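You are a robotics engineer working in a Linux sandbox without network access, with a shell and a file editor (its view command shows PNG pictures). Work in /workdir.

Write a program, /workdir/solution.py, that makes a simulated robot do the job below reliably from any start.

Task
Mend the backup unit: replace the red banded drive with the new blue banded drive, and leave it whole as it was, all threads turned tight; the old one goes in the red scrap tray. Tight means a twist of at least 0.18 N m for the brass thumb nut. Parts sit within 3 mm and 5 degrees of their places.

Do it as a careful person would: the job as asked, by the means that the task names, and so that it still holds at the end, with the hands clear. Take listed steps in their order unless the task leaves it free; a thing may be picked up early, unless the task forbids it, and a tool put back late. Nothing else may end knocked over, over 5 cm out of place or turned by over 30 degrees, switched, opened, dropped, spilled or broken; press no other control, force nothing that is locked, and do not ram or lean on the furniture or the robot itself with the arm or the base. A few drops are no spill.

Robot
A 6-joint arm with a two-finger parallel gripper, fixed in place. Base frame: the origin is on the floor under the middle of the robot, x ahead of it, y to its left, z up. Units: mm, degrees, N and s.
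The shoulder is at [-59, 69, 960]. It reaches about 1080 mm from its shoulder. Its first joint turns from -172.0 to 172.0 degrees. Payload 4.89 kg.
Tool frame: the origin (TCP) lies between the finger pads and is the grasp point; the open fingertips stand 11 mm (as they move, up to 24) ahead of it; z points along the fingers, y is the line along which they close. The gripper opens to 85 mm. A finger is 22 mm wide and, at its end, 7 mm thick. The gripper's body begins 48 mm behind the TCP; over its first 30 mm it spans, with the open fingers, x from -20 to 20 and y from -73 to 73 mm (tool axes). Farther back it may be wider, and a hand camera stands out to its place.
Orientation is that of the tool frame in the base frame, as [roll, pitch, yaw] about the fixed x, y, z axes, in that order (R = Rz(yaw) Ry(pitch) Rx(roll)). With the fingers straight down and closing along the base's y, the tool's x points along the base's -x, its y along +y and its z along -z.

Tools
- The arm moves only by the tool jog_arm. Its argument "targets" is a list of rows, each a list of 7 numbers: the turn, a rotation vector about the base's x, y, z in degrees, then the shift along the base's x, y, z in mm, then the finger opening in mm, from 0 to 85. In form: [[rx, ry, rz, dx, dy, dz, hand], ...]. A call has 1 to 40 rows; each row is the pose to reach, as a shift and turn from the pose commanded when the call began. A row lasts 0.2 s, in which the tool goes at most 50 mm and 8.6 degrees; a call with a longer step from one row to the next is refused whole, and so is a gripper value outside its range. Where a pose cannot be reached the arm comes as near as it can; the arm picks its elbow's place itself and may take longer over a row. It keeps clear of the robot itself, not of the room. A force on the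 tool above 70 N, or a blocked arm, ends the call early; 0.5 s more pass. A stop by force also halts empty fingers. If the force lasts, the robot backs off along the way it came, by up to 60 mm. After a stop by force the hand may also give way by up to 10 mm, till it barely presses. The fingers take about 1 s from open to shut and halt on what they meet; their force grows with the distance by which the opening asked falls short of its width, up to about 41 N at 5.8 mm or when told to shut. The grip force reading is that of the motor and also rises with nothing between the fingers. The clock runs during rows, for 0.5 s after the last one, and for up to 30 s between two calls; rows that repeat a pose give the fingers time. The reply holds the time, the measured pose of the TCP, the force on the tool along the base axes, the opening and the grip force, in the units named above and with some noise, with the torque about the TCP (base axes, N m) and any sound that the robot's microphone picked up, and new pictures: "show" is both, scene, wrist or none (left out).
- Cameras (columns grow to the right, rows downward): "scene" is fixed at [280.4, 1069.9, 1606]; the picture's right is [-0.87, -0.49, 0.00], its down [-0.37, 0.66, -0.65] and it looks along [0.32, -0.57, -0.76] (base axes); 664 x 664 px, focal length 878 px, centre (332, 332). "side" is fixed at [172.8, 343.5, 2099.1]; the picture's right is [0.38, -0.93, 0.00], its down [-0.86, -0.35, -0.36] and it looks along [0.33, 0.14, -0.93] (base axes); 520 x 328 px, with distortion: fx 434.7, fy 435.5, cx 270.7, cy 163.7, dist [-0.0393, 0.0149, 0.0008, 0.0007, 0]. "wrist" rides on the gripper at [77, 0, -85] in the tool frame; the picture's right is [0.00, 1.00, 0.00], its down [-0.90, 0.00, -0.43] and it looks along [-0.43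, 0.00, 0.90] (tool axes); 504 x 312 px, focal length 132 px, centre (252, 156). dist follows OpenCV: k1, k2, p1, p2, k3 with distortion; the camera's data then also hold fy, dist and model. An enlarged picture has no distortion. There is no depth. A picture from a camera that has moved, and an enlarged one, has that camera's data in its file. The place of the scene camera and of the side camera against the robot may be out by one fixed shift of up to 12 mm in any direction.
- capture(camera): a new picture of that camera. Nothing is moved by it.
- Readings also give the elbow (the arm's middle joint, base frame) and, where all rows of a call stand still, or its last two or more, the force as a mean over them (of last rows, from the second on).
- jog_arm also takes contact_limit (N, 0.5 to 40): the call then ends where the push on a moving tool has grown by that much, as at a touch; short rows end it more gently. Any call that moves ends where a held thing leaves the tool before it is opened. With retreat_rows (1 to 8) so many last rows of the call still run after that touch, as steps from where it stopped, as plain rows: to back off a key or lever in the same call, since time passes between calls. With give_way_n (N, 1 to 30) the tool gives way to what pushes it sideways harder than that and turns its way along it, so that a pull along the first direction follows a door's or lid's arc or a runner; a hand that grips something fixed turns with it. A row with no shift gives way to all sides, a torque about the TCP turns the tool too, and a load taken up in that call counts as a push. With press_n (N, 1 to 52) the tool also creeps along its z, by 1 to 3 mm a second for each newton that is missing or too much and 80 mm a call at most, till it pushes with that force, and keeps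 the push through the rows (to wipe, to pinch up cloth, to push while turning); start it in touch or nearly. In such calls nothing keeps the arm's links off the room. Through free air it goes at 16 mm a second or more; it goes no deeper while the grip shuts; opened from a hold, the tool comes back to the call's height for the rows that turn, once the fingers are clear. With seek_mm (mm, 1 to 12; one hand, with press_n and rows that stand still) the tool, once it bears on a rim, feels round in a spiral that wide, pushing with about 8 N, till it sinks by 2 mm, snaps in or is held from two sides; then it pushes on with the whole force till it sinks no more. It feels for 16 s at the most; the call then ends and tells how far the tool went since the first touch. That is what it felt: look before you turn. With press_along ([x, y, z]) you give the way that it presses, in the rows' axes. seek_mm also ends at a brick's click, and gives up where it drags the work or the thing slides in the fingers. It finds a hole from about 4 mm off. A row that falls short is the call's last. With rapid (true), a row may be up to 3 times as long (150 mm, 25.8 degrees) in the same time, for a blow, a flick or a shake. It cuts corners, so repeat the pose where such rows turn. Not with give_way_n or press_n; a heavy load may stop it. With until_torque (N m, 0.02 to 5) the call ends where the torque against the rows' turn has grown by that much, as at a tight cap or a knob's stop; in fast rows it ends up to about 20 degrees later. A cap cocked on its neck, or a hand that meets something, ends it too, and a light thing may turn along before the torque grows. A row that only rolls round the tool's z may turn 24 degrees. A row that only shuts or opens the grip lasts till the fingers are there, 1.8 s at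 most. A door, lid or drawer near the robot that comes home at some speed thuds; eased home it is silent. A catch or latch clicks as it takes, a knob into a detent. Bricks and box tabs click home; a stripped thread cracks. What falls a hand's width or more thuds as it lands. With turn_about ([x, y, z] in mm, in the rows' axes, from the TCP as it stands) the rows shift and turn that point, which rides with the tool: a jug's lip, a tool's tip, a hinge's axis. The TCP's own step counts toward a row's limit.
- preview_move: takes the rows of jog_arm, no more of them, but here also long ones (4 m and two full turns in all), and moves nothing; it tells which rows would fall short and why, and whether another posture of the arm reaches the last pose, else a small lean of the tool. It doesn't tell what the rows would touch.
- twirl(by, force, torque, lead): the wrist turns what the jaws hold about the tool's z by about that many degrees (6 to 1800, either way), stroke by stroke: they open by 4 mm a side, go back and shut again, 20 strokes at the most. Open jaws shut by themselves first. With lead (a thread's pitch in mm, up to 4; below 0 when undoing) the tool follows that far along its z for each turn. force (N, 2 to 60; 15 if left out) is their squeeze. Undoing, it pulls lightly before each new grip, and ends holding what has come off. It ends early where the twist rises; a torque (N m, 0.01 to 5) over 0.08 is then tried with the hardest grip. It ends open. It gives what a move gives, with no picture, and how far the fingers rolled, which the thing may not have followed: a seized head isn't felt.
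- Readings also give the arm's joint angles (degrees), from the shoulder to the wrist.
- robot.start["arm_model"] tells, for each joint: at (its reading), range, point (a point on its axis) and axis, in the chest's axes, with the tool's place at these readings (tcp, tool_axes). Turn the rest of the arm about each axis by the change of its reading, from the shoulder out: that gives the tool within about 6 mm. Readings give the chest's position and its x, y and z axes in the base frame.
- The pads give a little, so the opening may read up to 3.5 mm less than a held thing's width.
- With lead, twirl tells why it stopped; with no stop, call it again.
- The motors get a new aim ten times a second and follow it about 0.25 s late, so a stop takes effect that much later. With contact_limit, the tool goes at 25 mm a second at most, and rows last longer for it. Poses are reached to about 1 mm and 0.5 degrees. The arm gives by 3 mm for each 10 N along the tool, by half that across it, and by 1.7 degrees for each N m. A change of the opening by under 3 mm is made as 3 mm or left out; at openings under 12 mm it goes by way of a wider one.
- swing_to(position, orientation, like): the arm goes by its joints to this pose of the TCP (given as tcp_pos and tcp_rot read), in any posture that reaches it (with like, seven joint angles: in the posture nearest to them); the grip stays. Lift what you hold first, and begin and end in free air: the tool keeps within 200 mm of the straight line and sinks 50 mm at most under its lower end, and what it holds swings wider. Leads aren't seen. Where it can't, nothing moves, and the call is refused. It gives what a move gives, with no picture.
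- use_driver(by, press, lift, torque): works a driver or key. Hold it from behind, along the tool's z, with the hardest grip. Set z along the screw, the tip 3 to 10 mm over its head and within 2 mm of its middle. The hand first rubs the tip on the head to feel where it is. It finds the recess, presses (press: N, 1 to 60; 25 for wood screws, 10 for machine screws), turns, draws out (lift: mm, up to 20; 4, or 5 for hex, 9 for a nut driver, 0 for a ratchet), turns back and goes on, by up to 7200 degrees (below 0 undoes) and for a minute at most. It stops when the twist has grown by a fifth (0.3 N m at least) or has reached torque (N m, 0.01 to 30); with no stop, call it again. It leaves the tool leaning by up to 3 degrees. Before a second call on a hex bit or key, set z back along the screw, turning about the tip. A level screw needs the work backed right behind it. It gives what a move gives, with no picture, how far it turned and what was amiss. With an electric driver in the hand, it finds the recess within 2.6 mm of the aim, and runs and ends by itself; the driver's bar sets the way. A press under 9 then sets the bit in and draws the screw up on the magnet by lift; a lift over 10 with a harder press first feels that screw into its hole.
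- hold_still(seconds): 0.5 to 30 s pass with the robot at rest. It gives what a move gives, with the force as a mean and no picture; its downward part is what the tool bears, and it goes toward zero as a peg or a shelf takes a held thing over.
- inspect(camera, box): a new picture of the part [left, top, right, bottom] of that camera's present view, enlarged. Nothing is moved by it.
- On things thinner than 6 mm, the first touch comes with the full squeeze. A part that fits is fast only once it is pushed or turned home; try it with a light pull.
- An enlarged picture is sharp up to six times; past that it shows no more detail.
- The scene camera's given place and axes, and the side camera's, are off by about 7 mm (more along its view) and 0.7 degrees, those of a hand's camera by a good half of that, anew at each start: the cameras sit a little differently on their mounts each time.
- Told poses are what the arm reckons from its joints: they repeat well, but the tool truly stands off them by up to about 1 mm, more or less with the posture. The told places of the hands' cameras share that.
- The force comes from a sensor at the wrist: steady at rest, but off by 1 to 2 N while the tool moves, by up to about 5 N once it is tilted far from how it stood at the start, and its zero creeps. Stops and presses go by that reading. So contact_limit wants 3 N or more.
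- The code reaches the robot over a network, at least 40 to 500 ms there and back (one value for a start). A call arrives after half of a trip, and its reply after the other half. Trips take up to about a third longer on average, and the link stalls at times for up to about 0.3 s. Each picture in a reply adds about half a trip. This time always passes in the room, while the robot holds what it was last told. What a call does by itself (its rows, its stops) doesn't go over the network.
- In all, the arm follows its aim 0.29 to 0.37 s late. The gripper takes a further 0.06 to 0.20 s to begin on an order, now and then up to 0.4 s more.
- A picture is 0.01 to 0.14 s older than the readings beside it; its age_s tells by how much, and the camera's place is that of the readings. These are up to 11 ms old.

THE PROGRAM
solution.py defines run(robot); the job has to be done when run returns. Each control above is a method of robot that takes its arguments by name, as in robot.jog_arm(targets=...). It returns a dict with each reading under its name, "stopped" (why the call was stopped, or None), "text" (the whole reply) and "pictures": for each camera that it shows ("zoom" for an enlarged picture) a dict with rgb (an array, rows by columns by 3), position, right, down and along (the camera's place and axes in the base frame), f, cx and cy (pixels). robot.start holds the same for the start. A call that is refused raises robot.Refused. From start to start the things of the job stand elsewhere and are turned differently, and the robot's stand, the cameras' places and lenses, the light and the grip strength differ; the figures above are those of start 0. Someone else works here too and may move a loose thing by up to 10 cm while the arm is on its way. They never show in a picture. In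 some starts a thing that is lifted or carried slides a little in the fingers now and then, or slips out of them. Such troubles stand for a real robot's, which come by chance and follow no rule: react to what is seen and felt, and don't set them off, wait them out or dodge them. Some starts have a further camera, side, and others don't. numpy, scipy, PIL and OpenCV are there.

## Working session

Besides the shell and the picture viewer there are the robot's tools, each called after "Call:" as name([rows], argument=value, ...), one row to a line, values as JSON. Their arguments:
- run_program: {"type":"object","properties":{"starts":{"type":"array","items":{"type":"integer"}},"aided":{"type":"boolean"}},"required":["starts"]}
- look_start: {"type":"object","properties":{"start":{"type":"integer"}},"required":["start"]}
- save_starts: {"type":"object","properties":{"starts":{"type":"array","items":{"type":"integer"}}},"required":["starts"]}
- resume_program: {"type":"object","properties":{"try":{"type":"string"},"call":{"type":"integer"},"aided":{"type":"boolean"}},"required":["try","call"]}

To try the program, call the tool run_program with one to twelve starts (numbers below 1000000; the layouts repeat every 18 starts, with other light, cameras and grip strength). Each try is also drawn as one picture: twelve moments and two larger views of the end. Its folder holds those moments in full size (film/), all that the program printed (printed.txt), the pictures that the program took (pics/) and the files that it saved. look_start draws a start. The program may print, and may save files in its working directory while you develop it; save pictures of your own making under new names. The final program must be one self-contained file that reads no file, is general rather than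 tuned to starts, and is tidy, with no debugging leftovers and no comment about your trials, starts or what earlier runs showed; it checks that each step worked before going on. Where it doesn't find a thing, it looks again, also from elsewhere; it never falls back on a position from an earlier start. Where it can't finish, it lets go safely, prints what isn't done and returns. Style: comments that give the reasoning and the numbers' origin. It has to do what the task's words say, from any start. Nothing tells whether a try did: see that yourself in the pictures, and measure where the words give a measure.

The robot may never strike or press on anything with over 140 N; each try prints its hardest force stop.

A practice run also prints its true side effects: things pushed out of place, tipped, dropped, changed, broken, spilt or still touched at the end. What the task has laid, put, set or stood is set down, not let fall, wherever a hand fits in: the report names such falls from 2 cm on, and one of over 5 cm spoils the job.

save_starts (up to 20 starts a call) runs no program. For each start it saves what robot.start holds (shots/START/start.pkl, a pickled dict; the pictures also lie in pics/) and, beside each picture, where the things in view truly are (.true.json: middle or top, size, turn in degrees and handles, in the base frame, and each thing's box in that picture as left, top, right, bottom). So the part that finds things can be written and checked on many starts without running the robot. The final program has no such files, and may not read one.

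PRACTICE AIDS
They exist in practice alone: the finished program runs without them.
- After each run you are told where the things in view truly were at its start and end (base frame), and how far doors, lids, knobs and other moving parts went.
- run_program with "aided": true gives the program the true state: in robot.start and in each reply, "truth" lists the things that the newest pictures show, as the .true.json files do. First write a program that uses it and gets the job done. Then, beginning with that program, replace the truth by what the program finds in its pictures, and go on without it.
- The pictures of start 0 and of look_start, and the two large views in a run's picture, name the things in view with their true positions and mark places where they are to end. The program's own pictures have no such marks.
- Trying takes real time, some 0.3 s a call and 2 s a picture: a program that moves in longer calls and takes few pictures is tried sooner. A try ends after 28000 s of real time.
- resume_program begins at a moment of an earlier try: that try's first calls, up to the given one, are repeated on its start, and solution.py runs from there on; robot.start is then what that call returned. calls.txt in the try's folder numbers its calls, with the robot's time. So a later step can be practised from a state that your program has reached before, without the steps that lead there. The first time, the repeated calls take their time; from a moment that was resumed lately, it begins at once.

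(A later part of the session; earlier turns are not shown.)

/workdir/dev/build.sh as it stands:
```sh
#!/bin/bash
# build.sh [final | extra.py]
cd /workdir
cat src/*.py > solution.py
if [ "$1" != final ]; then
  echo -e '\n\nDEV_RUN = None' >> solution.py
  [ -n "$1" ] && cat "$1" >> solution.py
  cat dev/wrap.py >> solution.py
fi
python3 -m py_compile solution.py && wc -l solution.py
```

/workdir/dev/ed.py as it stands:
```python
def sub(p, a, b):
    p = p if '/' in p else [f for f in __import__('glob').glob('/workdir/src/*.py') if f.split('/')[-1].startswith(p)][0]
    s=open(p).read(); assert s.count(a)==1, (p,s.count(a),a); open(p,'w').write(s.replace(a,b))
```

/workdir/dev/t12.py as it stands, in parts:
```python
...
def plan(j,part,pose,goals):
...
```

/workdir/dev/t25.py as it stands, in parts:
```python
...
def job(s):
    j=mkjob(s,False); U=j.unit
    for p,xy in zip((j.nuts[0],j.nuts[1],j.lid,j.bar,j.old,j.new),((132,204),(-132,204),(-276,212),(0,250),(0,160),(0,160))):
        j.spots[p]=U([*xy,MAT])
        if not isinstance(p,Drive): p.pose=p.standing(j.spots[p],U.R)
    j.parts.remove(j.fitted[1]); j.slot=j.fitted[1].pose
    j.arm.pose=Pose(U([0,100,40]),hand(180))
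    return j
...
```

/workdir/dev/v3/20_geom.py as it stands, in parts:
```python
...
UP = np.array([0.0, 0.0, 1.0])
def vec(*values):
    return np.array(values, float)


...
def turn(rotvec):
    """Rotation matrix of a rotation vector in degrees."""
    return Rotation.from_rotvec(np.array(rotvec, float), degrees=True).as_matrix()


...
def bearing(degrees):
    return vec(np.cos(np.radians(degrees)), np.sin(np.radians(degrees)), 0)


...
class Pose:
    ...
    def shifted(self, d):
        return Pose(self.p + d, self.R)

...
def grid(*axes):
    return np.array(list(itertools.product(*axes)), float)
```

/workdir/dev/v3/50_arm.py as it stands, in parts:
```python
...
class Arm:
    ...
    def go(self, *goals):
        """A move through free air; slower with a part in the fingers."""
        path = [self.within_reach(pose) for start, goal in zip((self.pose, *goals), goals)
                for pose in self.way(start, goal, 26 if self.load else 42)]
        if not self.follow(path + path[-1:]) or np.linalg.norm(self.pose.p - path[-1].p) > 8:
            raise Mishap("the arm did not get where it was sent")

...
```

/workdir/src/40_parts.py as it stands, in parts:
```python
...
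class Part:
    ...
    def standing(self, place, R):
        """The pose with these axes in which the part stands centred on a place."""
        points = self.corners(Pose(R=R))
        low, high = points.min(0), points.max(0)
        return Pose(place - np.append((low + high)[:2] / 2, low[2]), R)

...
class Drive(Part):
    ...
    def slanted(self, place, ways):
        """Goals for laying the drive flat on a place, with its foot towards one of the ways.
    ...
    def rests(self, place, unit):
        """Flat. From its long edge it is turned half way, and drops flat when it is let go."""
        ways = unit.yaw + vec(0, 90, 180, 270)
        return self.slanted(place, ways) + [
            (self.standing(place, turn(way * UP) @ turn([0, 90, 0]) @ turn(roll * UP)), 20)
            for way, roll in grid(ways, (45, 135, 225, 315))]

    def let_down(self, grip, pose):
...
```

```bash
cd /workdir && cat > dev/t30.py <<'E'
exec(open('/workdir/dev/t25.py').read().rsplit('if __name__',1)[0])
def f(s):
    j=job(s); U=j.unit; part=j.new; out=[]
    goals=[g for sh in range(0,41,5) for g in part.goals(j.slot.shifted(sh*UP),sh/2)]
    for way in range(0,360,45):
        for pose,_ in part.slanted(j.spots[part],[U.yaw+way])[:1]:
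            p,t=plan(j,part,pose,goals); out.append('%d:%s'%(way,t[6:-3] if t[0]=='D' else '-'))
    return s,out
from multiprocessing import Pool
with Pool(2) as P:
    for r in P.map(f,(0,1,3,4,9,11,12,14,15)): print(*r)
E
python3 dev/t30.py
```

```text
0 ['0:45@90>-45@-90 z-3', '45:-', '90:-', '135:-', '180:-40@90>50@90 z2', '225:45@-45>-45@-90 z-3', '270:45@0>-45@-90 z-3', '315:-45@-135>45@90 z-3']
1 ['0:45@90>-45@-90 z-3', '45:-', '90:-', '135:-', '180:-40@90>50@90 z2', '225:45@-45>-45@-90 z-3', '270:45@0>-45@-90 z-3', '315:-40@-135>50@90 z2']
3 ['0:45@90>-45@-90 z-3', '45:-', '90:-', '135:-', '180:45@-90>-45@-90 z-3', '225:45@-45>-45@-90 z-3', '270:45@0>-45@-90 z-3', '315:-40@-135>50@90 z2']
4 ['0:45@90>-45@-90 z-3', '45:-', '90:-', '135:-', '180:-', '225:45@-45>-45@-90 z-3', '270:45@0>-45@-90 z-3', '315:-40@-135>50@90 z2']
9 ['0:45@90>-45@-90 z-3', '45:-', '90:-', '135:-', '180:-35@90>55@90 z7', '225:45@-45>-45@-90 z-3', '270:45@0>-45@-90 z-3', '315:-40@-135>50@90 z2']
11 ['0:45@90>-45@-90 z-3', '45:-', '90:-', '135:-', '180:45@-90>-45@-90 z-3', '225:45@-45>-45@-90 z-3', '270:45@0>-45@-90 z-3', '315:-45@-135>45@90 z-3']
12 ['0:45@90>-45@-90 z-3', '45:-', '90:-', '135:-', '180:-', '225:45@-45>-45@-90 z-3', '270:45@0>-45@-90 z-3', '315:-40@-135>50@90 z2']
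14 ['0:45@90>-45@-90 z-3', '45:-', '90:-', '135:-', '180:45@-90>-45@-90 z-3', '225:45@-45>-45@-90 z-3', '270:45@0>-45@-90 z-3', '315:-40@-135>50@90 z2']
15 ['0:45@90>-45@-90 z-3', '45:-', '90:-', '135:-', '180:-', '225:45@-45>-45@-90 z-3', '270:45@0>-45@-90 z-3', '315:-40@-135>50@90 z2']
```

```bash
cd /workdir && cat > /tmp/e.py <<'E'
exec(open('/workdir/dev/ed.py').read())
sub('40','''        """Flat. From its long edge it is turned half way, and drops flat when it is let go."""
        ways = unit.yaw + vec(0, 90, 180, 270)
        return self.slanted(place, ways) + [
            (self.standing(place, turn(way * UP) @ turn([0, 90, 0]) @ turn(roll * UP)), 20)
            for way, roll in grid(ways, (45, 135, 225, 315))]
''','''        """Flat, best with the foot away from the robot: the hand that is to raise it again leans
        towards its head. From its long edge it is turned half way, and drops flat when let go."""
        goals = []
        for way in unit.yaw + vec(0, 90, 180, 270):
            flat = turn(way * UP) @ turn([0, -90, 0])
            rolled = [(self.standing(place, flat @ turn(roll * UP)), 20) for roll in (45, 135, 225, 315)]
            goals += [(goal, cost + 30 * (bearing(way) @ place < 0))
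                      for goal, cost in self.slanted(place, [way]) + rolled]
        return goals
''')
E
python3 /tmp/e.py; time python3 dev/t29.py 6 blue-flat,blue-edge,blue-lean,red-edge
```

```text
blue-flat {'RD': 14, 'D': 14, 'dRD': 1, 'dD': 1}
blue-edge {'RD': 29, 'dRD': 1}
blue-lean {'RD': 18, 'D': 5, 'ddD': 1, 'dD': 4, 'dRD': 2}
red-edge {'RD': 28, 'dRD': 2}
real	0m52.173s
user	1m34.354s
sys	0m8.253s
```

```bash
cd /workdir && rm -rf dev/v4 && cp -r src dev/v4 && dev/build.sh
```

```text
1988 solution.py
```

Call:
run_program(starts=[52,65,66,69,70,72,81,86,88,102,105,112], aided=true)

```text
start 52: the program ran to its end; ended at 1019 s after 453 calls; force stops 0; side effects: none; picture: runs/025_start52/film.png
truly, at the start (base frame, mm): silver unit lid middle [615.0, 654.0, 859.0], turned -90.0 degrees; blue banded drive middle [615.0, 824.0, 800.0], turned -90.0 degrees; brass thumb nut middle [615.0, 716.0, 883.0], turned -90.0 degrees; brass thumb nut middle [615.0, 592.0, 883.0], turned -90.0 degrees; red scrap tray top [615.0, 449.0, 754.0], turned 90.0 degrees; red plug middle [346.0, 96.0, 745.0], turned 0.0 degrees; blue plug middle [398.0, 98.0, 746.0], turned 0.0 degrees
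truly, at the end (base frame, mm): silver unit lid middle [615.0, 654.0, 858.0], turned -90.0 degrees; blue banded drive middle [615.0, 654.0, 810.0], turned -90.0 degrees; brass thumb nut middle [615.0, 716.0, 883.0], turned 165.0 degrees; brass thumb nut middle [615.0, 592.0, 883.0], turned 12.0 degrees; red banded drive middle [615.0, 449.0, 759.0], turned 112.0 degrees; red scrap tray top [615.0, 449.0, 754.0], turned 90.0 degrees; backup unit middle [615.0, 654.0, 817.0], turned -90.0 degrees; repair parts board middle [670.0, 654.0, 760.0], turned -90.0 degrees; red scrap tray middle [615.0, 449.0, 763.0], turned -90.0 degrees; backup unit leaflet middle [943.0, 605.0, 873.0], turned -89.0 degrees
Trying again: the lid slipped out of the fingers.
The drive is replaced, the unit is closed and both nuts are tight.

start 65: the program ran to its end; ended at 916 s after 442 calls; force stops 0; side effects: none; picture: runs/025_start65/film.png
truly, at the start (base frame, mm): silver unit lid middle [565.0, 554.0, 859.0], turned -90.0 degrees; blue banded drive middle [565.0, 724.0, 800.0], turned -90.0 degrees; brass thumb nut middle [565.0, 616.0, 883.0], turned -90.0 degrees; brass thumb nut middle [565.0, 492.0, 883.0], turned -90.0 degrees; red scrap tray top [565.0, 349.0, 754.0], turned 90.0 degrees
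truly, at the end (base frame, mm): silver unit lid middle [565.0, 554.0, 859.0], turned -90.0 degrees; blue banded drive middle [565.0, 554.0, 810.0], turned -90.0 degrees; brass thumb nut middle [565.0, 616.0, 883.0], turned 19.0 degrees; brass thumb nut middle [565.0, 492.0, 883.0], turned 14.0 degrees; red banded drive middle [565.0, 348.0, 759.0], turned -68.0 degrees; red scrap tray top [565.0, 349.0, 754.0], turned 90.0 degrees; backup unit middle [565.0, 554.0, 817.0], turned -90.0 degrees; repair parts board middle [620.0, 554.0, 760.0], turned -90.0 degrees; red scrap tray middle [565.0, 349.0, 763.0], turned -90.0 degrees; backup unit leaflet middle [890.0, 587.0, 873.0], turned -85.0 degrees
Trying again: the lid slipped out of the fingers.
Trying again: the clamp bar is not where it was.
The drive is replaced, the unit is closed and both nuts are tight.

start 66: the program ran to its end; ended at 1267 s after 498 calls; force stops 0; side effects: none; picture: runs/025_start66/film.png
truly, at the start (base frame, mm): silver unit lid middle [515.0, 704.0, 859.0], turned -90.0 degrees; blue banded drive middle [515.0, 874.0, 800.0], turned -90.0 degrees; brass thumb nut middle [515.0, 766.0, 883.0], turned -90.0 degrees; brass thumb nut middle [515.0, 642.0, 883.0], turned -90.0 degrees; red scrap tray top [515.0, 499.0, 754.0], turned 90.0 degrees
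truly, at the end (base frame, mm): silver unit lid middle [515.0, 705.0, 858.0], turned -90.0 degrees; blue banded drive middle [515.0, 704.0, 810.0], turned -90.0 degrees; brass thumb nut middle [515.0, 766.0, 883.0], turned 103.0 degrees; brass thumb nut middle [514.0, 642.0, 883.0], turned 15.0 degrees; red banded drive middle [515.0, 499.0, 759.0], turned -68.0 degrees; red scrap tray top [515.0, 499.0, 754.0], turned 90.0 degrees; backup unit middle [515.0, 704.0, 817.0], turned -90.0 degrees; repair parts board middle [570.0, 704.0, 760.0], turned -90.0 degrees; red scrap tray middle [515.0, 499.0, 763.0], turned -90.0 degrees; backup unit leaflet middle [835.0, 828.0, 873.0], turned -88.0 degrees
Trying again: the red banded drive slipped out of the fingers.
Trying again: the open hand could not get at the red banded drive.
The drive is replaced, the unit is closed and both nuts are tight.

start 69: the program ran to its end; ended at 1188 s after 560 calls; force stops 0; side effects: none; picture: runs/025_start69/film.png
truly, at the start (base frame, mm): silver unit lid middle [615.0, 654.0, 859.0], turned -90.0 degrees; blue banded drive middle [615.0, 824.0, 800.0], turned -90.0 degrees; brass thumb nut middle [615.0, 716.0, 883.0], turned -90.0 degrees; brass thumb nut middle [615.0, 592.0, 883.0], turned -90.0 degrees; red scrap tray top [615.0, 449.0, 754.0], turned 90.0 degrees; mini computer middle [645.0, 11.0, 770.0], turned -90.0 degrees; white plug middle [502.0, 96.0, 744.0], turned 0.0 degrees; black plug middle [450.0, 96.0, 745.0], turned 0.0 degrees; blue plug middle [398.0, 98.0, 746.0], turned 0.0 degrees; teal staff t-shirt middle [811.0, 217.0, 796.0], its own corners (two of the hem, then the upper outer ends) [[722.0, 243.0, 746.0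], [770.0, 224.0, 745.0], [714.0, 157.0, 759.0], [743.0, 167.0, 745.0]], the middle of its top edge [849.0, 220.0, 840.0], 10% lying open; red plug middle [346.0, 96.0, 745.0], turned 0.0 degrees
truly, at the end (base frame, mm): silver unit lid middle [615.0, 654.0, 858.0], turned -90.0 degrees; blue banded drive middle [615.0, 655.0, 810.0], turned -90.0 degrees; brass thumb nut middle [615.0, 717.0, 883.0], turned 170.0 degrees; brass thumb nut middle [614.0, 593.0, 883.0], turned 13.0 degrees; red banded drive middle [615.0, 448.0, 759.0], turned -67.0 degrees; red scrap tray top [615.0, 449.0, 754.0], turned 90.0 degrees; backup unit middle [615.0, 655.0, 817.0], turned -90.0 degrees; repair parts board middle [670.0, 654.0, 760.0], turned -90.0 degrees; red scrap tray middle [615.0, 449.0, 763.0], turned -90.0 degrees; backup unit leaflet middle [962.0, 704.0, 873.0], turned -88.0 degrees
Trying again: the thumb nut is not on its stud.
Trying again: the thumb nut is not on its stud.
Trying again: the thumb nut is not on its stud.
Trying again: the thumb nut does not come free.
Trying again: the thumb nut does not come free.
The drive is replaced, the unit is closed and both nuts are tight.

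start 70: the program ran to its end; ended at 998 s after 431 calls; force stops 0; side effects: none; picture: runs/025_start70/film.png
truly, at the start (base frame, mm): silver unit lid middle [615.0, 654.0, 859.0], turned -90.0 degrees; blue banded drive middle [615.0, 824.0, 800.0], turned -90.0 degrees; brass thumb nut middle [615.0, 716.0, 883.0], turned -90.0 degrees; brass thumb nut middle [615.0, 592.0, 883.0], turned -90.0 degrees; red scrap tray top [615.0, 449.0, 754.0], turned 90.0 degrees
truly, at the end (base frame, mm): silver unit lid middle [616.0, 654.0, 858.0], turned -90.0 degrees; blue banded drive middle [615.0, 654.0, 810.0], turned -90.0 degrees; brass thumb nut middle [614.0, 716.0, 883.0], turned -164.0 degrees; brass thumb nut middle [615.0, 592.0, 883.0], turned 13.0 degrees; red banded drive middle [615.0, 449.0, 759.0], turned 113.0 degrees; red scrap tray top [615.0, 449.0, 754.0], turned 90.0 degrees; backup unit middle [615.0, 654.0, 817.0], turned -90.0 degrees; repair parts board middle [670.0, 654.0, 760.0], turned -90.0 degrees; red scrap tray middle [615.0, 449.0, 763.0], turned -90.0 degrees; backup unit leaflet middle [943.0, 605.0, 873.0], turned -89.0 degrees
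The drive is replaced, the unit is closed and both nuts are tight.

start 72: the program ran to its end; ended at 894 s after 417 calls; force stops 0; side effects: none; picture: runs/025_start72/film.png
truly, at the start (base frame, mm): silver unit lid middle [615.0, 604.0, 859.0], turned -90.0 degrees; blue banded drive middle [615.0, 774.0, 800.0], turned -90.0 degrees; brass thumb nut middle [615.0, 666.0, 883.0], turned -90.0 degrees; brass thumb nut middle [615.0, 542.0, 883.0], turned -90.0 degrees; red scrap tray top [615.0, 399.0, 754.0], turned 90.0 degrees; white plug middle [502.0, 46.0, 744.0], turned 0.0 degrees; mini computer middle [645.0, -39.0, 770.0], turned -90.0 degrees; black plug middle [450.0, 46.0, 745.0], turned 0.0 degrees; blue plug middle [398.0, 48.0, 746.0], turned 0.0 degrees; teal staff t-shirt middle [811.0, 167.0, 796.0], its own corners (two of the hem, then the upper outer ends) [[722.0, 193.0, 746.0], [770.0, 174.0, 745.0], [714.0, 107.0, 759.0], [743.0, 117.0, 745.0]], the middle of its top edge [849.0, 170.0, 840.0], 10% lying open; red plug middle [346.0, 46.0, 745.0], turned 0.0 degrees; white washing tub middle [812.0, 167.0, 780.0], turned -90.0 degrees
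truly, at the end (base frame, mm): silver unit lid middle [615.0, 605.0, 859.0], turned -90.0 degrees; blue banded drive middle [615.0, 604.0, 810.0], turned -90.0 degrees; brass thumb nut middle [615.0, 666.0, 883.0], turned 14.0 degrees; brass thumb nut middle [614.0, 542.0, 883.0], turned 18.0 degrees; red banded drive middle [614.0, 400.0, 759.0], turned -68.0 degrees; red scrap tray top [615.0, 399.0, 754.0], turned 90.0 degrees; backup unit middle [615.0, 604.0, 817.0], turned -90.0 degrees; repair parts board middle [670.0, 604.0, 760.0], turned -90.0 degrees; red scrap tray middle [615.0, 399.0, 763.0], turned -90.0 degrees; backup unit leaflet middle [943.0, 535.0, 873.0], turned -81.0 degrees
Trying again: the lid is not where it was.
The drive is replaced, the unit is closed and both nuts are tight.

start 81: the program ran to its end; ended at 805 s after 405 calls; force stops 0; side effects: none; picture: runs/025_start81/film.png
truly, at the start (base frame, mm): silver unit lid middle [565.0, 654.0, 859.0], turned -90.0 degrees; blue banded drive middle [565.0, 824.0, 800.0], turned -90.0 degrees; brass thumb nut middle [565.0, 716.0, 883.0], turned -90.0 degrees; brass thumb nut middle [565.0, 592.0, 883.0], turned -90.0 degrees; red scrap tray top [565.0, 449.0, 754.0], turned 90.0 degrees; red scrap tray middle [565.0, 449.0, 763.0], turned -90.0 degrees; backup unit middle [565.0, 654.0, 817.0], turned -90.0 degrees
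truly, at the end (base frame, mm): silver unit lid middle [566.0, 654.0, 859.0], turned -90.0 degrees; blue banded drive middle [565.0, 654.0, 810.0], turned -90.0 degrees; brass thumb nut middle [565.0, 716.0, 883.0], turned 14.0 degrees; brass thumb nut middle [565.0, 592.0, 883.0], turned 17.0 degrees; red banded drive middle [566.0, 448.0, 759.0], turned -68.0 degrees; red scrap tray top [565.0, 449.0, 754.0], turned 90.0 degrees; backup unit middle [565.0, 654.0, 817.0], turned -90.0 degrees; repair parts board middle [620.0, 654.0, 760.0], turned -90.0 degrees; red scrap tray middle [565.0, 449.0, 763.0], turned -90.0 degrees; backup unit leaflet middle [900.0, 648.0, 873.0], turned -85.0 degrees
The drive is replaced, the unit is closed and both nuts are tight.

start 86: the program ran to its end; ended at 847 s after 401 calls; force stops 0; side effects: none; picture: runs/025_start86/film.png
truly, at the start (base frame, mm): silver unit lid middle [565.0, 604.0, 859.0], turned -90.0 degrees; blue banded drive middle [565.0, 774.0, 800.0], turned -90.0 degrees; brass thumb nut middle [565.0, 666.0, 883.0], turned -90.0 degrees; brass thumb nut middle [565.0, 542.0, 883.0], turned -90.0 degrees; red scrap tray top [565.0, 399.0, 754.0], turned 90.0 degrees
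truly, at the end (base frame, mm): silver unit lid middle [565.0, 604.0, 858.0], turned -91.0 degrees; blue banded drive middle [565.0, 604.0, 810.0], turned -90.0 degrees; brass thumb nut middle [565.0, 666.0, 883.0], turned 14.0 degrees; brass thumb nut middle [565.0, 542.0, 883.0], turned 17.0 degrees; red banded drive middle [564.0, 398.0, 759.0], turned -66.0 degrees; red scrap tray top [565.0, 399.0, 754.0], turned 90.0 degrees; backup unit middle [565.0, 604.0, 817.0], turned -90.0 degrees; repair parts board middle [620.0, 604.0, 760.0], turned -90.0 degrees; red scrap tray middle [565.0, 399.0, 763.0], turned -90.0 degrees; backup unit leaflet middle [882.0, 587.0, 873.0], turned -85.0 degrees
The drive is replaced, the unit is closed and both nuts are tight.

start 88: the program ran to its end; ended at 1099 s after 426 calls; force stops 0; side effects: none; picture: runs/025_start88/film.png
truly, at the start (base frame, mm): silver unit lid middle [615.0, 654.0, 859.0], turned -90.0 degrees; blue banded drive middle [615.0, 824.0, 800.0], turned -90.0 degrees; brass thumb nut middle [615.0, 716.0, 883.0], turned -90.0 degrees; brass thumb nut middle [615.0, 592.0, 883.0], turned -90.0 degrees; red scrap tray top [615.0, 449.0, 754.0], turned 90.0 degrees; blue plug middle [398.0, 98.0, 746.0], turned 0.0 degrees; black plug middle [450.0, 96.0, 745.0], turned 0.0 degrees; red plug middle [346.0, 96.0, 745.0], turned 0.0 degrees; white plug middle [502.0, 96.0, 744.0], turned 0.0 degrees
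truly, at the end (base frame, mm): silver unit lid middle [614.0, 655.0, 858.0], turned -90.0 degrees; blue banded drive middle [615.0, 654.0, 810.0], turned -90.0 degrees; brass thumb nut middle [614.0, 716.0, 883.0], turned -162.0 degrees; brass thumb nut middle [615.0, 592.0, 883.0], turned 16.0 degrees; red banded drive middle [616.0, 448.0, 759.0], turned 112.0 degrees; red scrap tray top [615.0, 449.0, 754.0], turned 90.0 degrees; backup unit middle [615.0, 654.0, 817.0], turned -90.0 degrees; repair parts board middle [670.0, 654.0, 760.0], turned -90.0 degrees; red scrap tray middle [615.0, 449.0, 763.0], turned -90.0 degrees; backup unit leaflet middle [943.0, 605.0, 873.0], turned -89.0 degrees
The drive is replaced, the unit is closed and both nuts are tight.

start 102: the program ran to its end; ended at 1046 s after 429 calls; force stops 0; side effects: none; picture: runs/025_start102/film.png
truly, at the start (base frame, mm): silver unit lid middle [515.0, 704.0, 859.0], turned -90.0 degrees; blue banded drive middle [515.0, 874.0, 800.0], turned -90.0 degrees; brass thumb nut middle [515.0, 766.0, 883.0], turned -90.0 degrees; brass thumb nut middle [515.0, 642.0, 883.0], turned -90.0 degrees; red scrap tray top [515.0, 499.0, 754.0], turned 90.0 degrees; red scrap tray middle [515.0, 499.0, 763.0], turned -90.0 degrees
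truly, at the end (base frame, mm): silver unit lid middle [515.0, 704.0, 858.0], turned -90.0 degrees; blue banded drive middle [515.0, 704.0, 810.0], turned -90.0 degrees; brass thumb nut middle [515.0, 766.0, 883.0], turned 99.0 degrees; brass thumb nut middle [515.0, 642.0, 883.0], turned 6.0 degrees; red banded drive middle [516.0, 496.0, 759.0], turned -67.0 degrees; red scrap tray top [515.0, 499.0, 754.0], turned 90.0 degrees; backup unit middle [515.0, 704.0, 817.0], turned -90.0 degrees; repair parts board middle [570.0, 704.0, 760.0], turned -90.0 degrees; red scrap tray middle [515.0, 499.0, 763.0], turned -90.0 degrees; backup unit leaflet middle [835.0, 827.0, 873.0], turned -88.0 degrees
The drive is replaced, the unit is closed and both nuts are tight.

start 105: the program ran to its end; ended at 1015 s after 427 calls; force stops 0; side effects: none; picture: runs/025_start105/film.png
truly, at the start (base frame, mm): silver unit lid middle [615.0, 654.0, 859.0], turned -90.0 degrees; blue banded drive middle [615.0, 824.0, 800.0], turned -90.0 degrees; brass thumb nut middle [615.0, 716.0, 883.0], turned -90.0 degrees; brass thumb nut middle [615.0, 592.0, 883.0], turned -90.0 degrees; red scrap tray top [615.0, 449.0, 754.0], turned 90.0 degrees
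truly, at the end (base frame, mm): silver unit lid middle [615.0, 654.0, 858.0], turned -90.0 degrees; blue banded drive middle [615.0, 654.0, 810.0], turned -90.0 degrees; brass thumb nut middle [615.0, 716.0, 883.0], turned -169.0 degrees; brass thumb nut middle [615.0, 592.0, 883.0], turned 18.0 degrees; red banded drive middle [615.0, 448.0, 759.0], turned 113.0 degrees; red scrap tray top [615.0, 449.0, 754.0], turned 90.0 degrees; backup unit middle [615.0, 654.0, 817.0], turned -90.0 degrees; repair parts board middle [670.0, 654.0, 760.0], turned -90.0 degrees; red scrap tray middle [615.0, 449.0, 763.0], turned -90.0 degrees; backup unit leaflet middle [962.0, 703.0, 873.0], turned -88.0 degrees
The drive is replaced, the unit is closed and both nuts are tight.

start 112: the program ran to its end; ended at 1117 s after 478 calls; force stops 0; side effects: none; picture: runs/025_start112/film.png
truly, at the start (base frame, mm): silver unit lid middle [565.0, 704.0, 859.0], turned -90.0 degrees; blue banded drive middle [565.0, 874.0, 800.0], turned -90.0 degrees; brass thumb nut middle [565.0, 766.0, 883.0], turned -90.0 degrees; brass thumb nut middle [565.0, 642.0, 883.0], turned -90.0 degrees; red scrap tray top [565.0, 499.0, 754.0], turned 90.0 degrees; red scrap tray middle [565.0, 499.0, 763.0], turned -90.0 degrees
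truly, at the end (base frame, mm): silver unit lid middle [565.0, 704.0, 858.0], turned -90.0 degrees; blue banded drive middle [565.0, 704.0, 810.0], turned -90.0 degrees; brass thumb nut middle [564.0, 766.0, 883.0], turned -31.0 degrees; brass thumb nut middle [565.0, 642.0, 883.0], turned 11.0 degrees; red banded drive middle [566.0, 498.0, 759.0], turned 113.0 degrees; red scrap tray top [565.0, 499.0, 754.0], turned 90.0 degrees; backup unit middle [565.0, 704.0, 817.0], turned -90.0 degrees; repair parts board middle [620.0, 704.0, 760.0], turned -90.0 degrees; red scrap tray middle [565.0, 499.0, 763.0], turned -90.0 degrees; backup unit leaflet middle [899.0, 722.0, 873.0], turned -85.0 degrees
The drive is replaced, the unit is closed and both nuts are tight.
```

```bash
cd /workdir; ls; ls runs | tail -30; wc -l src/*
```

```text
__pycache__
dev
pics
runs
shots
solution.py
src
start0
023_start11
023_start12
023_start14
023_start15
023_start16
023_start22
023_start3
023_start33
023_start4
023_start9
024_start1
024_start11
024_start12
024_start15
024_start16
024_start22
024_start33
024_start4
025_start102
025_start105
025_start112
025_start52
025_start65
025_start66
025_start69
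025_start70
025_start72
025_start81
025_start86
025_start88
   27 src/00_head.py
   21 src/10_sizes.py
   96 src/20_geom.py
  256 src/30_view.py
  313 src/40_parts.py
  152 src/50_arm.py
  180 src/60_eyes.py
  408 src/70_bench.py
  110 src/75_wrench.py
  320 src/80_job.py
 1883 total
```

```bash
cd /workdir; cat src/00_head* src/10_sizes* src/20_geom* src/30_view*
```

```text
"""Replaces the faulty drive of the backup unit.

Order of work: undo both thumb nuts, lift off the lid and the clamp bar, lay the red banded
drive in the scrap tray, push the blue banded one home, put bar, lid and nuts back, tighten.

The hand camera is calibrated on the two nuts. Every part is looked at just before it is
gripped, looked at again between the fingers before it is set down, and lowered by touch.
Units are mm, degrees, N and N m.
"""
import functools
import itertools

import cv2
import numpy as np
from scipy.ndimage import gaussian_filter1d, maximum_filter1d
from scipy.optimize import least_squares
from scipy.spatial.transform import Rotation


class Mishap(Exception):
    """A step went wrong in a way that another attempt may mend."""


class Unfinished(Exception):
    """The job cannot go on."""


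# ---------------------------------------------------------------- the unit's measures
# Measured on the work with the hand camera and by touch. The unit's frame has its origin
# midway between the tops of the tight nuts, y towards the robot and z up.

STUD = 62.0          # from the middle to either stud
STUD_TIP = -8.0
LID_TOP = -20.0      # the lid's plate; its handle reaches up to 0
BAR_TOP = -23.0
DRIVE_TOP = -33.0
BASE_TOP = -68.0     # the face with the slots
BOARD = -143.0       # the board that unit, tray and spare drive stand on
MAT = -153.0
BACK = -200.0        # behind this y stands the leaflet
LANE = 80.0          # from this y on, the mat along the board's front edge is kept clear
SLOTS = (-32.0, 0.0, 32.0)
PITCH = 1.0          # M6, right-handed
THREAD = 6.4         # how high a nut's top stands where its thread begins
NUT_OPENING = 38.0   # clears the nut by 6 mm a side, and the lid's handle
TIGHT = 0.18         # as the task asks


# ---------------------------------------------------------------- geometry

UP = np.array([0.0, 0.0, 1.0])


def vec(*values):
    return np.array(values, float)


def normed(v):
    return v / np.linalg.norm(v)


def turn(rotvec):
    """Rotation matrix of a rotation vector in degrees."""
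    return Rotation.from_rotvec(np.array(rotvec, float), degrees=True).as_matrix()


def turn_vector(matrix):
    return Rotation.from_matrix(matrix).as_rotvec(degrees=True)


def swing(a, b):
    """Rotation vector of the shortest turn from one direction to another."""
    axis = np.cross(a, b)
    sine = np.linalg.norm(axis)
    return axis * np.degrees(np.arctan2(sine, a @ b)) / max(sine, 1e-9)


def heading(v):
    return np.degrees(np.arctan2(v[1], v[0]))


def bearing(degrees):
    return vec(np.cos(np.radians(degrees)), np.sin(np.radians(degrees)), 0)


def wrap(degrees, period=360.0):
    return (degrees + period / 2) % period - period / 2


class Pose:
    """A frame: origin p and axes R (columns). a * b chains frames, a(points) maps points."""

    def __init__(self, p=(0, 0, 0), R=np.eye(3)):
        self.p, self.R = np.array(p, float), np.array(R, float)

    def __call__(self, points):
        return np.asarray(points, float) @ self.R.T + self.p

    def __mul__(self, other):
        return Pose(self(other.p), self.R @ other.R)

    def inv(self):
        return Pose(-self.R.T @ self.p, self.R.T)

    def shifted(self, d):
        return Pose(self.p + d, self.R)

    def turned(self, rotvec, about=None):
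        """Turned about a point, or else about its own origin."""
        about = self.p if about is None else about
        R = turn(rotvec)
        return Pose(about + R @ (self.p - about), R @ self.R)

    def nudged(self, x):
        """Shifted by x[:3] and turned by x[3:]."""
        return self.turned(x[3:]).shifted(x[:3])

    @property
    def yaw(self):
        return heading(self.R[:, 0])

    @property
    def tilt(self):
        return np.degrees(np.arccos(np.clip(self.R[2, 2], -1, 1)))


def level(p, yaw=0.0):
    return Pose(p, turn(yaw * UP))


def hand(side, lean=0.0):
    """Tool axes with the fingers down and the camera (tool x) towards the heading `side`.
    A positive lean tips the fingers that way too, which puts the camera on top."""
    return turn(side * UP) @ turn([0, -lean, 0]) @ np.diag([1.0, -1.0, -1.0])


def corners(low, high):
    return np.array(list(itertools.product(*zip(low, high))), float)


def grid(*axes):
    return np.array(list(itertools.product(*axes)), float)


# ---------------------------------------------------------------- pictures

def yellowness(rgb):
    return (np.minimum(rgb[..., 0], rgb[..., 1]) - rgb[..., 2]) / (rgb.max(-1) + 20)


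def blueness(rgb):
    return (rgb[..., 2] - np.maximum(rgb[..., 0], 2 * rgb[..., 1] - rgb[..., 2])) / (rgb.max(-1) + 20)


def redness(rgb):
    return (rgb[..., 0] - rgb[..., 1:].max(-1)) / (rgb.max(-1) + 20)


def darkness(rgb):
    return -0.5 * np.log(rgb.mean(-1) + 20)


def brightness(rgb):
    return -darkness(rgb)


def white_balance(rgb):
    """Gains that take the colour cast out: most of a wide picture is grey."""
    log = np.log(rgb[(rgb.min(-1) > 50) & (rgb.max(-1) < 245)] + 1.0)
    return np.exp(-np.median(log - log.mean(1, keepdims=True), axis=0))


def told_camera(picture):
    axes = np.array([picture["right"], picture["down"], picture["along"]]).T
    return Pose(picture["position"], Rotation.from_matrix(axes).as_matrix())


class View:
    """A picture with its pinhole camera."""

    def __init__(self, picture, pose, gains):
        self.pose, self.f = pose, picture["f"]
        # cx and cy count from the picture's corner, array indices from a pixel's middle.
        self.centre = vec(picture["cx"] - 0.5, picture["cy"] - 0.5)
        self.rgb = (picture["rgb"] * gains).astype(np.float32)
        self.size = np.array(self.rgb.shape[1::-1])

    def project(self, points):
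        local = self.pose.inv()(points)
        return self.f * local[..., :2] / np.maximum(local[..., 2:], 1.0) + self.centre

    def ray(self, pixel):
        return normed(self.pose.R @ np.append((pixel - self.centre) / self.f, 1.0))

    def inside(self, pixels, margin=0):
        return np.all((pixels >= margin) & (pixels <= self.size - 1 - margin), axis=-1)

    def colours(self, pixels):
        """Colours at an array of pixels; black outside the picture."""
        rows = np.float32(pixels).reshape(-1, pixels.shape[-2], 2)
        found = cv2.remap(self.rgb, rows[..., 0], rows[..., 1], cv2.INTER_LINEAR)
        return found.reshape(pixels.shape[:-1] + (3,))

    def scale(self, point):
        """Pixels per mm at a point."""
        return self.f / max(self.pose.inv()(point)[2], 1.0)

    def patches(self, mask, least=12):
        """Patches of a mask: pixel area, middle, and the two ends of the longest axis."""
        mask = cv2.morphologyEx(np.uint8(mask), cv2.MORPH_CLOSE, np.ones((3, 3)))
        mask = cv2.morphologyEx(mask, cv2.MORPH_OPEN, np.ones((2, 2)))
        found = []
        for outline in cv2.findContours(mask, cv2.RETR_LIST, cv2.CHAIN_APPROX_NONE)[0]:
            area = cv2.contourArea(outline, oriented=True)
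            if -area >= least:  # holes run the other way round
                middle, (a, b), angle = cv2.minAreaRect(outline)
                half = bearing(angle + 90 * (a < b))[:2] * max(a, b) / 2
                found.append((len(outline) / 2 - area, vec(*middle), middle + np.outer([-1, 1], half)))
        return found


class Plan:
    """A view redrawn to scale on the x-y plane of a frame, `half` mm to each side."""

    def __init__(self, view, frame, half, step):
        self.frame, self.step = frame, step
        self.n = int(half / step)
        ticks = np.arange(-self.n, self.n + 1) * step
        x, y = np.meshgrid(ticks, ticks)
        pixels = view.project(frame(np.dstack([x, y, 0 * x])))
        self.seen = view.inside(pixels)
        self.rgb = view.colours(pixels)

    def point(self, column, row):
        return self.frame([(column - self.n) * self.step, (row - self.n) * self.step, 0])

    def blobs(self, mask, least):
        """Patches of the mask over `least` mm2, largest first: (frame with x along the
        patch, length, width, area) of the tightest rectangle round each."""
        mask = cv2.morphologyEx(np.uint8(mask & self.seen), cv2.MORPH_OPEN, np.ones((2, 2)))
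        found = []
        for outline in cv2.findContours(mask, cv2.RETR_EXTERNAL, cv2.CHAIN_APPROX_NONE)[0]:
            area = (cv2.contourArea(outline) + len(outline) / 2) * self.step ** 2
            if area >= least:
                (column, row), (a, b), angle = cv2.minAreaRect(outline)
                axes = self.frame.R @ turn((angle + 90 * (a < b)) * UP)
                found.append((Pose(self.point(column - 0.5, row - 0.5), axes),
                              (max(a, b) + 1) * self.step, (min(a, b) + 1) * self.step, area))
        return sorted(found, key=lambda blob: -blob[3])


# ---------------------------------------------------------------- fitting shapes to edges
# A shape is a function of the eye's place in the shape's own frame. It returns its visible
# edges as groups (points, tangents, outward directions, feature); the feature is a colour
# measure that falls when the edge is crossed outwards, or None for any change of colour.

def circle(centre, radius, feature, count=48):
    angle = np.linspace(0, 2 * np.pi, count, endpoint=False)
    out = np.stack([np.cos(angle), np.sin(angle), 0 * angle], 1)
    return vec(*centre) + radius * out, np.cross(UP, out), out, feature


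def cylinder_outline(eye, radius, low, high):
    """The silhouette of an upright cylinder's side, with the near halves of its two rims."""
    groups = []
    for z in (low, high):
        points, tangents, out, _ = circle((0, 0, z), radius, None, 48)
        near = out @ eye > radius
        groups.append((points[near], tangents[near], out[near], None))
    run = np.arange(low + 1, high - 0.9, 1.5)
    aside = np.degrees(np.arccos(min(radius / max(np.hypot(*eye[:2]), 1e-6), 1)))
    for out in (bearing(heading(eye) + aside), bearing(heading(eye) - aside)):
        groups.append((radius * out + np.outer(run, UP), np.tile(UP, (len(run), 1)),
                       np.tile(out, (len(run), 1)), None))
    return [group for group in groups if len(group[0]) and aside > 0]


def box_outline(eye, low, high, feature, spacing=2.0, trim=1.5):
    """The silhouette of a box: the edges between a face that is seen and one that is not."""
    bounds, groups = (vec(*low), vec(*high)), []
    for along in range(3):
        i, j = (along + 1) % 3, (along + 2) % 3
        for si, sj in ((0, 0), (0, 1), (1, 0), (1, 1)):
            out = np.zeros(3)
            out[i], out[j] = 2 * si - 1, 2 * sj - 1
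            if ((eye[i] - bounds[si][i]) * out[i] > 0) == ((eye[j] - bounds[sj][j]) * out[j] > 0):
                continue
            run = np.arange(low[along] + trim, high[along] - trim + 0.01, spacing)
            points = np.zeros((len(run), 3))
            points[:, along], points[:, i], points[:, j] = run, bounds[si][i], bounds[sj][j]
            groups.append((points, np.tile(np.eye(3)[along], (len(run), 1)),
                           np.tile(out, (len(run), 1)), feature))
    return [group for group in groups if len(group[0])]


def find_edges(view, shape, pose, reach):
    """Searches across each edge of the shape, `reach` mm to either side. Returns the
    shape's points, the pixels found for them, the normals there, and the number sought."""
    found, sought = [], 0
    for points, tangents, outward, feature in shape(pose.inv()(view.pose.p)):
        at = view.project(pose(points))
        along = view.project(pose(points + 0.1 * tangents)) - at
        along /= np.linalg.norm(along, axis=1, keepdims=True) + 1e-9
        normal = along[:, ::-1] * [1, -1]
        normal *= np.sign(np.sum(normal * (view.project(pose(points + 0.1 * outward)) - at), 1))[:, None]
        span = max(2.5, reach * view.scale(pose(points.mean(0))))
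        usable = view.inside(at, 4)
        if not usable.any():
            continue
        points, at, along, normal = points[usable], at[usable], along[usable], normal[usable]
        sought += len(at)
        offsets = np.arange(-np.ceil(span) - 2, np.ceil(span) + 2.1, 0.5)
        line = at[:, None] + offsets[:, None] * normal[:, None]
        profile = sum(view.colours(line + k * along[:, None]) for k in (-1, 0, 1)) / 3
        profile = gaussian_filter1d(profile, 1.5, axis=1)
        if feature is None:
            log = np.log(profile + 20)
            slope = 0.4 * np.linalg.norm(log[:, 4:] - log[:, :-4], axis=2)
        else:
            slope = feature(profile[:, :-4]) - feature(profile[:, 4:])
        offsets = offsets[2:-2]
        slope = slope * view.inside(line[:, 2:-2], 3)
        # Of two edges the one nearer to where it was expected is preferred.
        best = np.argmax((slope * np.exp(-0.5 * (offsets / span) ** 2))[:, 1:-1], 1) + 1
        good = slope[np.arange(len(at)), best] > 0.03  # the grain makes steps of about 0.01
        # A colour measure is steepest off the edge's middle, so the plain colours place it.
        change = np.linalg.norm(profile[:, 3:-1] - profile[:, 1:-3], axis=2) ** 2 + 1e-6
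        offset = offsets[best]
        for _ in range(3):
            weights = change * np.exp(-0.5 * (offsets - offset[:, None]) ** 2)
            offset = weights @ offsets / weights.sum(1)
        found.append((points[good], (at + offset[:, None] * normal)[good], normal[good]))
    if not found:
        return np.zeros((0, 3)), np.zeros((0, 2)), np.zeros((0, 2)), 0
    return (*(np.concatenate(part) for part in zip(*found)), sought)


def fit_shape(views, shape, guess, spread, reaches=(2.5, 1.5, 1.0, 0.6)):
    """The pose near `guess` that lays the shape on the edges of the views, and the share of
    its edge points that then lie on an edge. `spread` tells how far the guess may be off
    (3 shifts in mm, 3 turns in degrees); 0 keeps that part fixed."""
    spread = vec(*spread)
    x, share = np.zeros(6), 0.0
    for reach in reaches:
        edges = [find_edges(view, shape, guess.nudged(x * spread), reach) for view in views]
        if sum(len(edge[0]) for edge in edges) < 12:
            return guess, 0.0

        def misses(x):
            pose = guess.nudged(x * spread)
            return np.concatenate([np.sum((view.project(pose(points)) - pixels) * normals, 1)
                                   for view, (points, pixels, normals, _) in zip(views, edges)])

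        for width in np.maximum(0.8, reach * views[0].scale(guess.p) * vec(0.6, 0.3, 0.15, 0.15)):
            miss = misses(x)
            slopes = np.stack([(misses(x + 1e-3 * e) - miss) / 1e-3 for e in np.eye(6)], 1)
            # Cauchy weights. Neighbouring points err alike, so each counts only as a
            # measurement good to 2 pixels against the guess.
            weights = 0.25 / (1 + (miss / width) ** 2)
            x = x - np.linalg.solve(slopes.T * weights @ slopes + np.eye(6),
                                    slopes.T @ (weights * miss) + x)
        share = np.sum(np.abs(misses(x)) < 1.5) / sum(edge[3] for edge in edges)
    return guess.nudged(x * spread), share


def scan_shape(views, shape, guess, shifts, slack):
    """The best of many shifts of a guess and its score, which tells how much the colour
    changes within `slack` mm across the shape's edges."""
    total, count = np.zeros(len(shifts)), 0
    for view in views:
        step = max(1.5, slack * view.scale(guess.p))
        for points, _, outward, feature in shape(guess.inv()(view.pose.p)):
            points, outward = points[::2], outward[::2]
            normal = view.project(guess(points + 0.1 * outward)) - view.project(guess(points))
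            normal *= step / (np.linalg.norm(normal, axis=1, keepdims=True) + 1e-9)
            at = view.project(guess(points) + shifts[:, None])
            inner, outer = view.colours(at - normal), view.colours(at + normal)
            if feature is None:
                change = 0.4 * np.linalg.norm(np.log((inner + 20) / (outer + 20)), axis=2)
            else:
                change = feature(inner) - feature(outer)
            total += np.sum(np.tanh(change / 0.1) * view.inside(at, step + 1), axis=1)
            count += len(points)
    return guess.shifted(shifts[np.argmax(total)]), total.max() / max(count, 1)


def search_shape(views, shape, guesses, shifts, spread, slack=1.2, tries=6):
    """Fits the shape from the most promising of the shifted guesses, and from the first
    guess as it stands, which wins when all is nearly even."""
    seeds = sorted((scan_shape(views, shape, guess, shifts, slack) for guess in guesses),
                   key=lambda seed: -seed[1])
    first = fit_shape(views, shape, guesses[0], spread)
    best = max((fit_shape(views, shape, pose, spread) for pose, _ in seeds[:tries]), key=lambda fit: fit[1])
    return best if best[1] > first[1] + 0.02 else first


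def around(half, step):
    """Level shifts of up to `half` mm each way."""
    ticks = np.arange(-half, half + 0.01, step)
    return grid(ticks, ticks, (0,))
```

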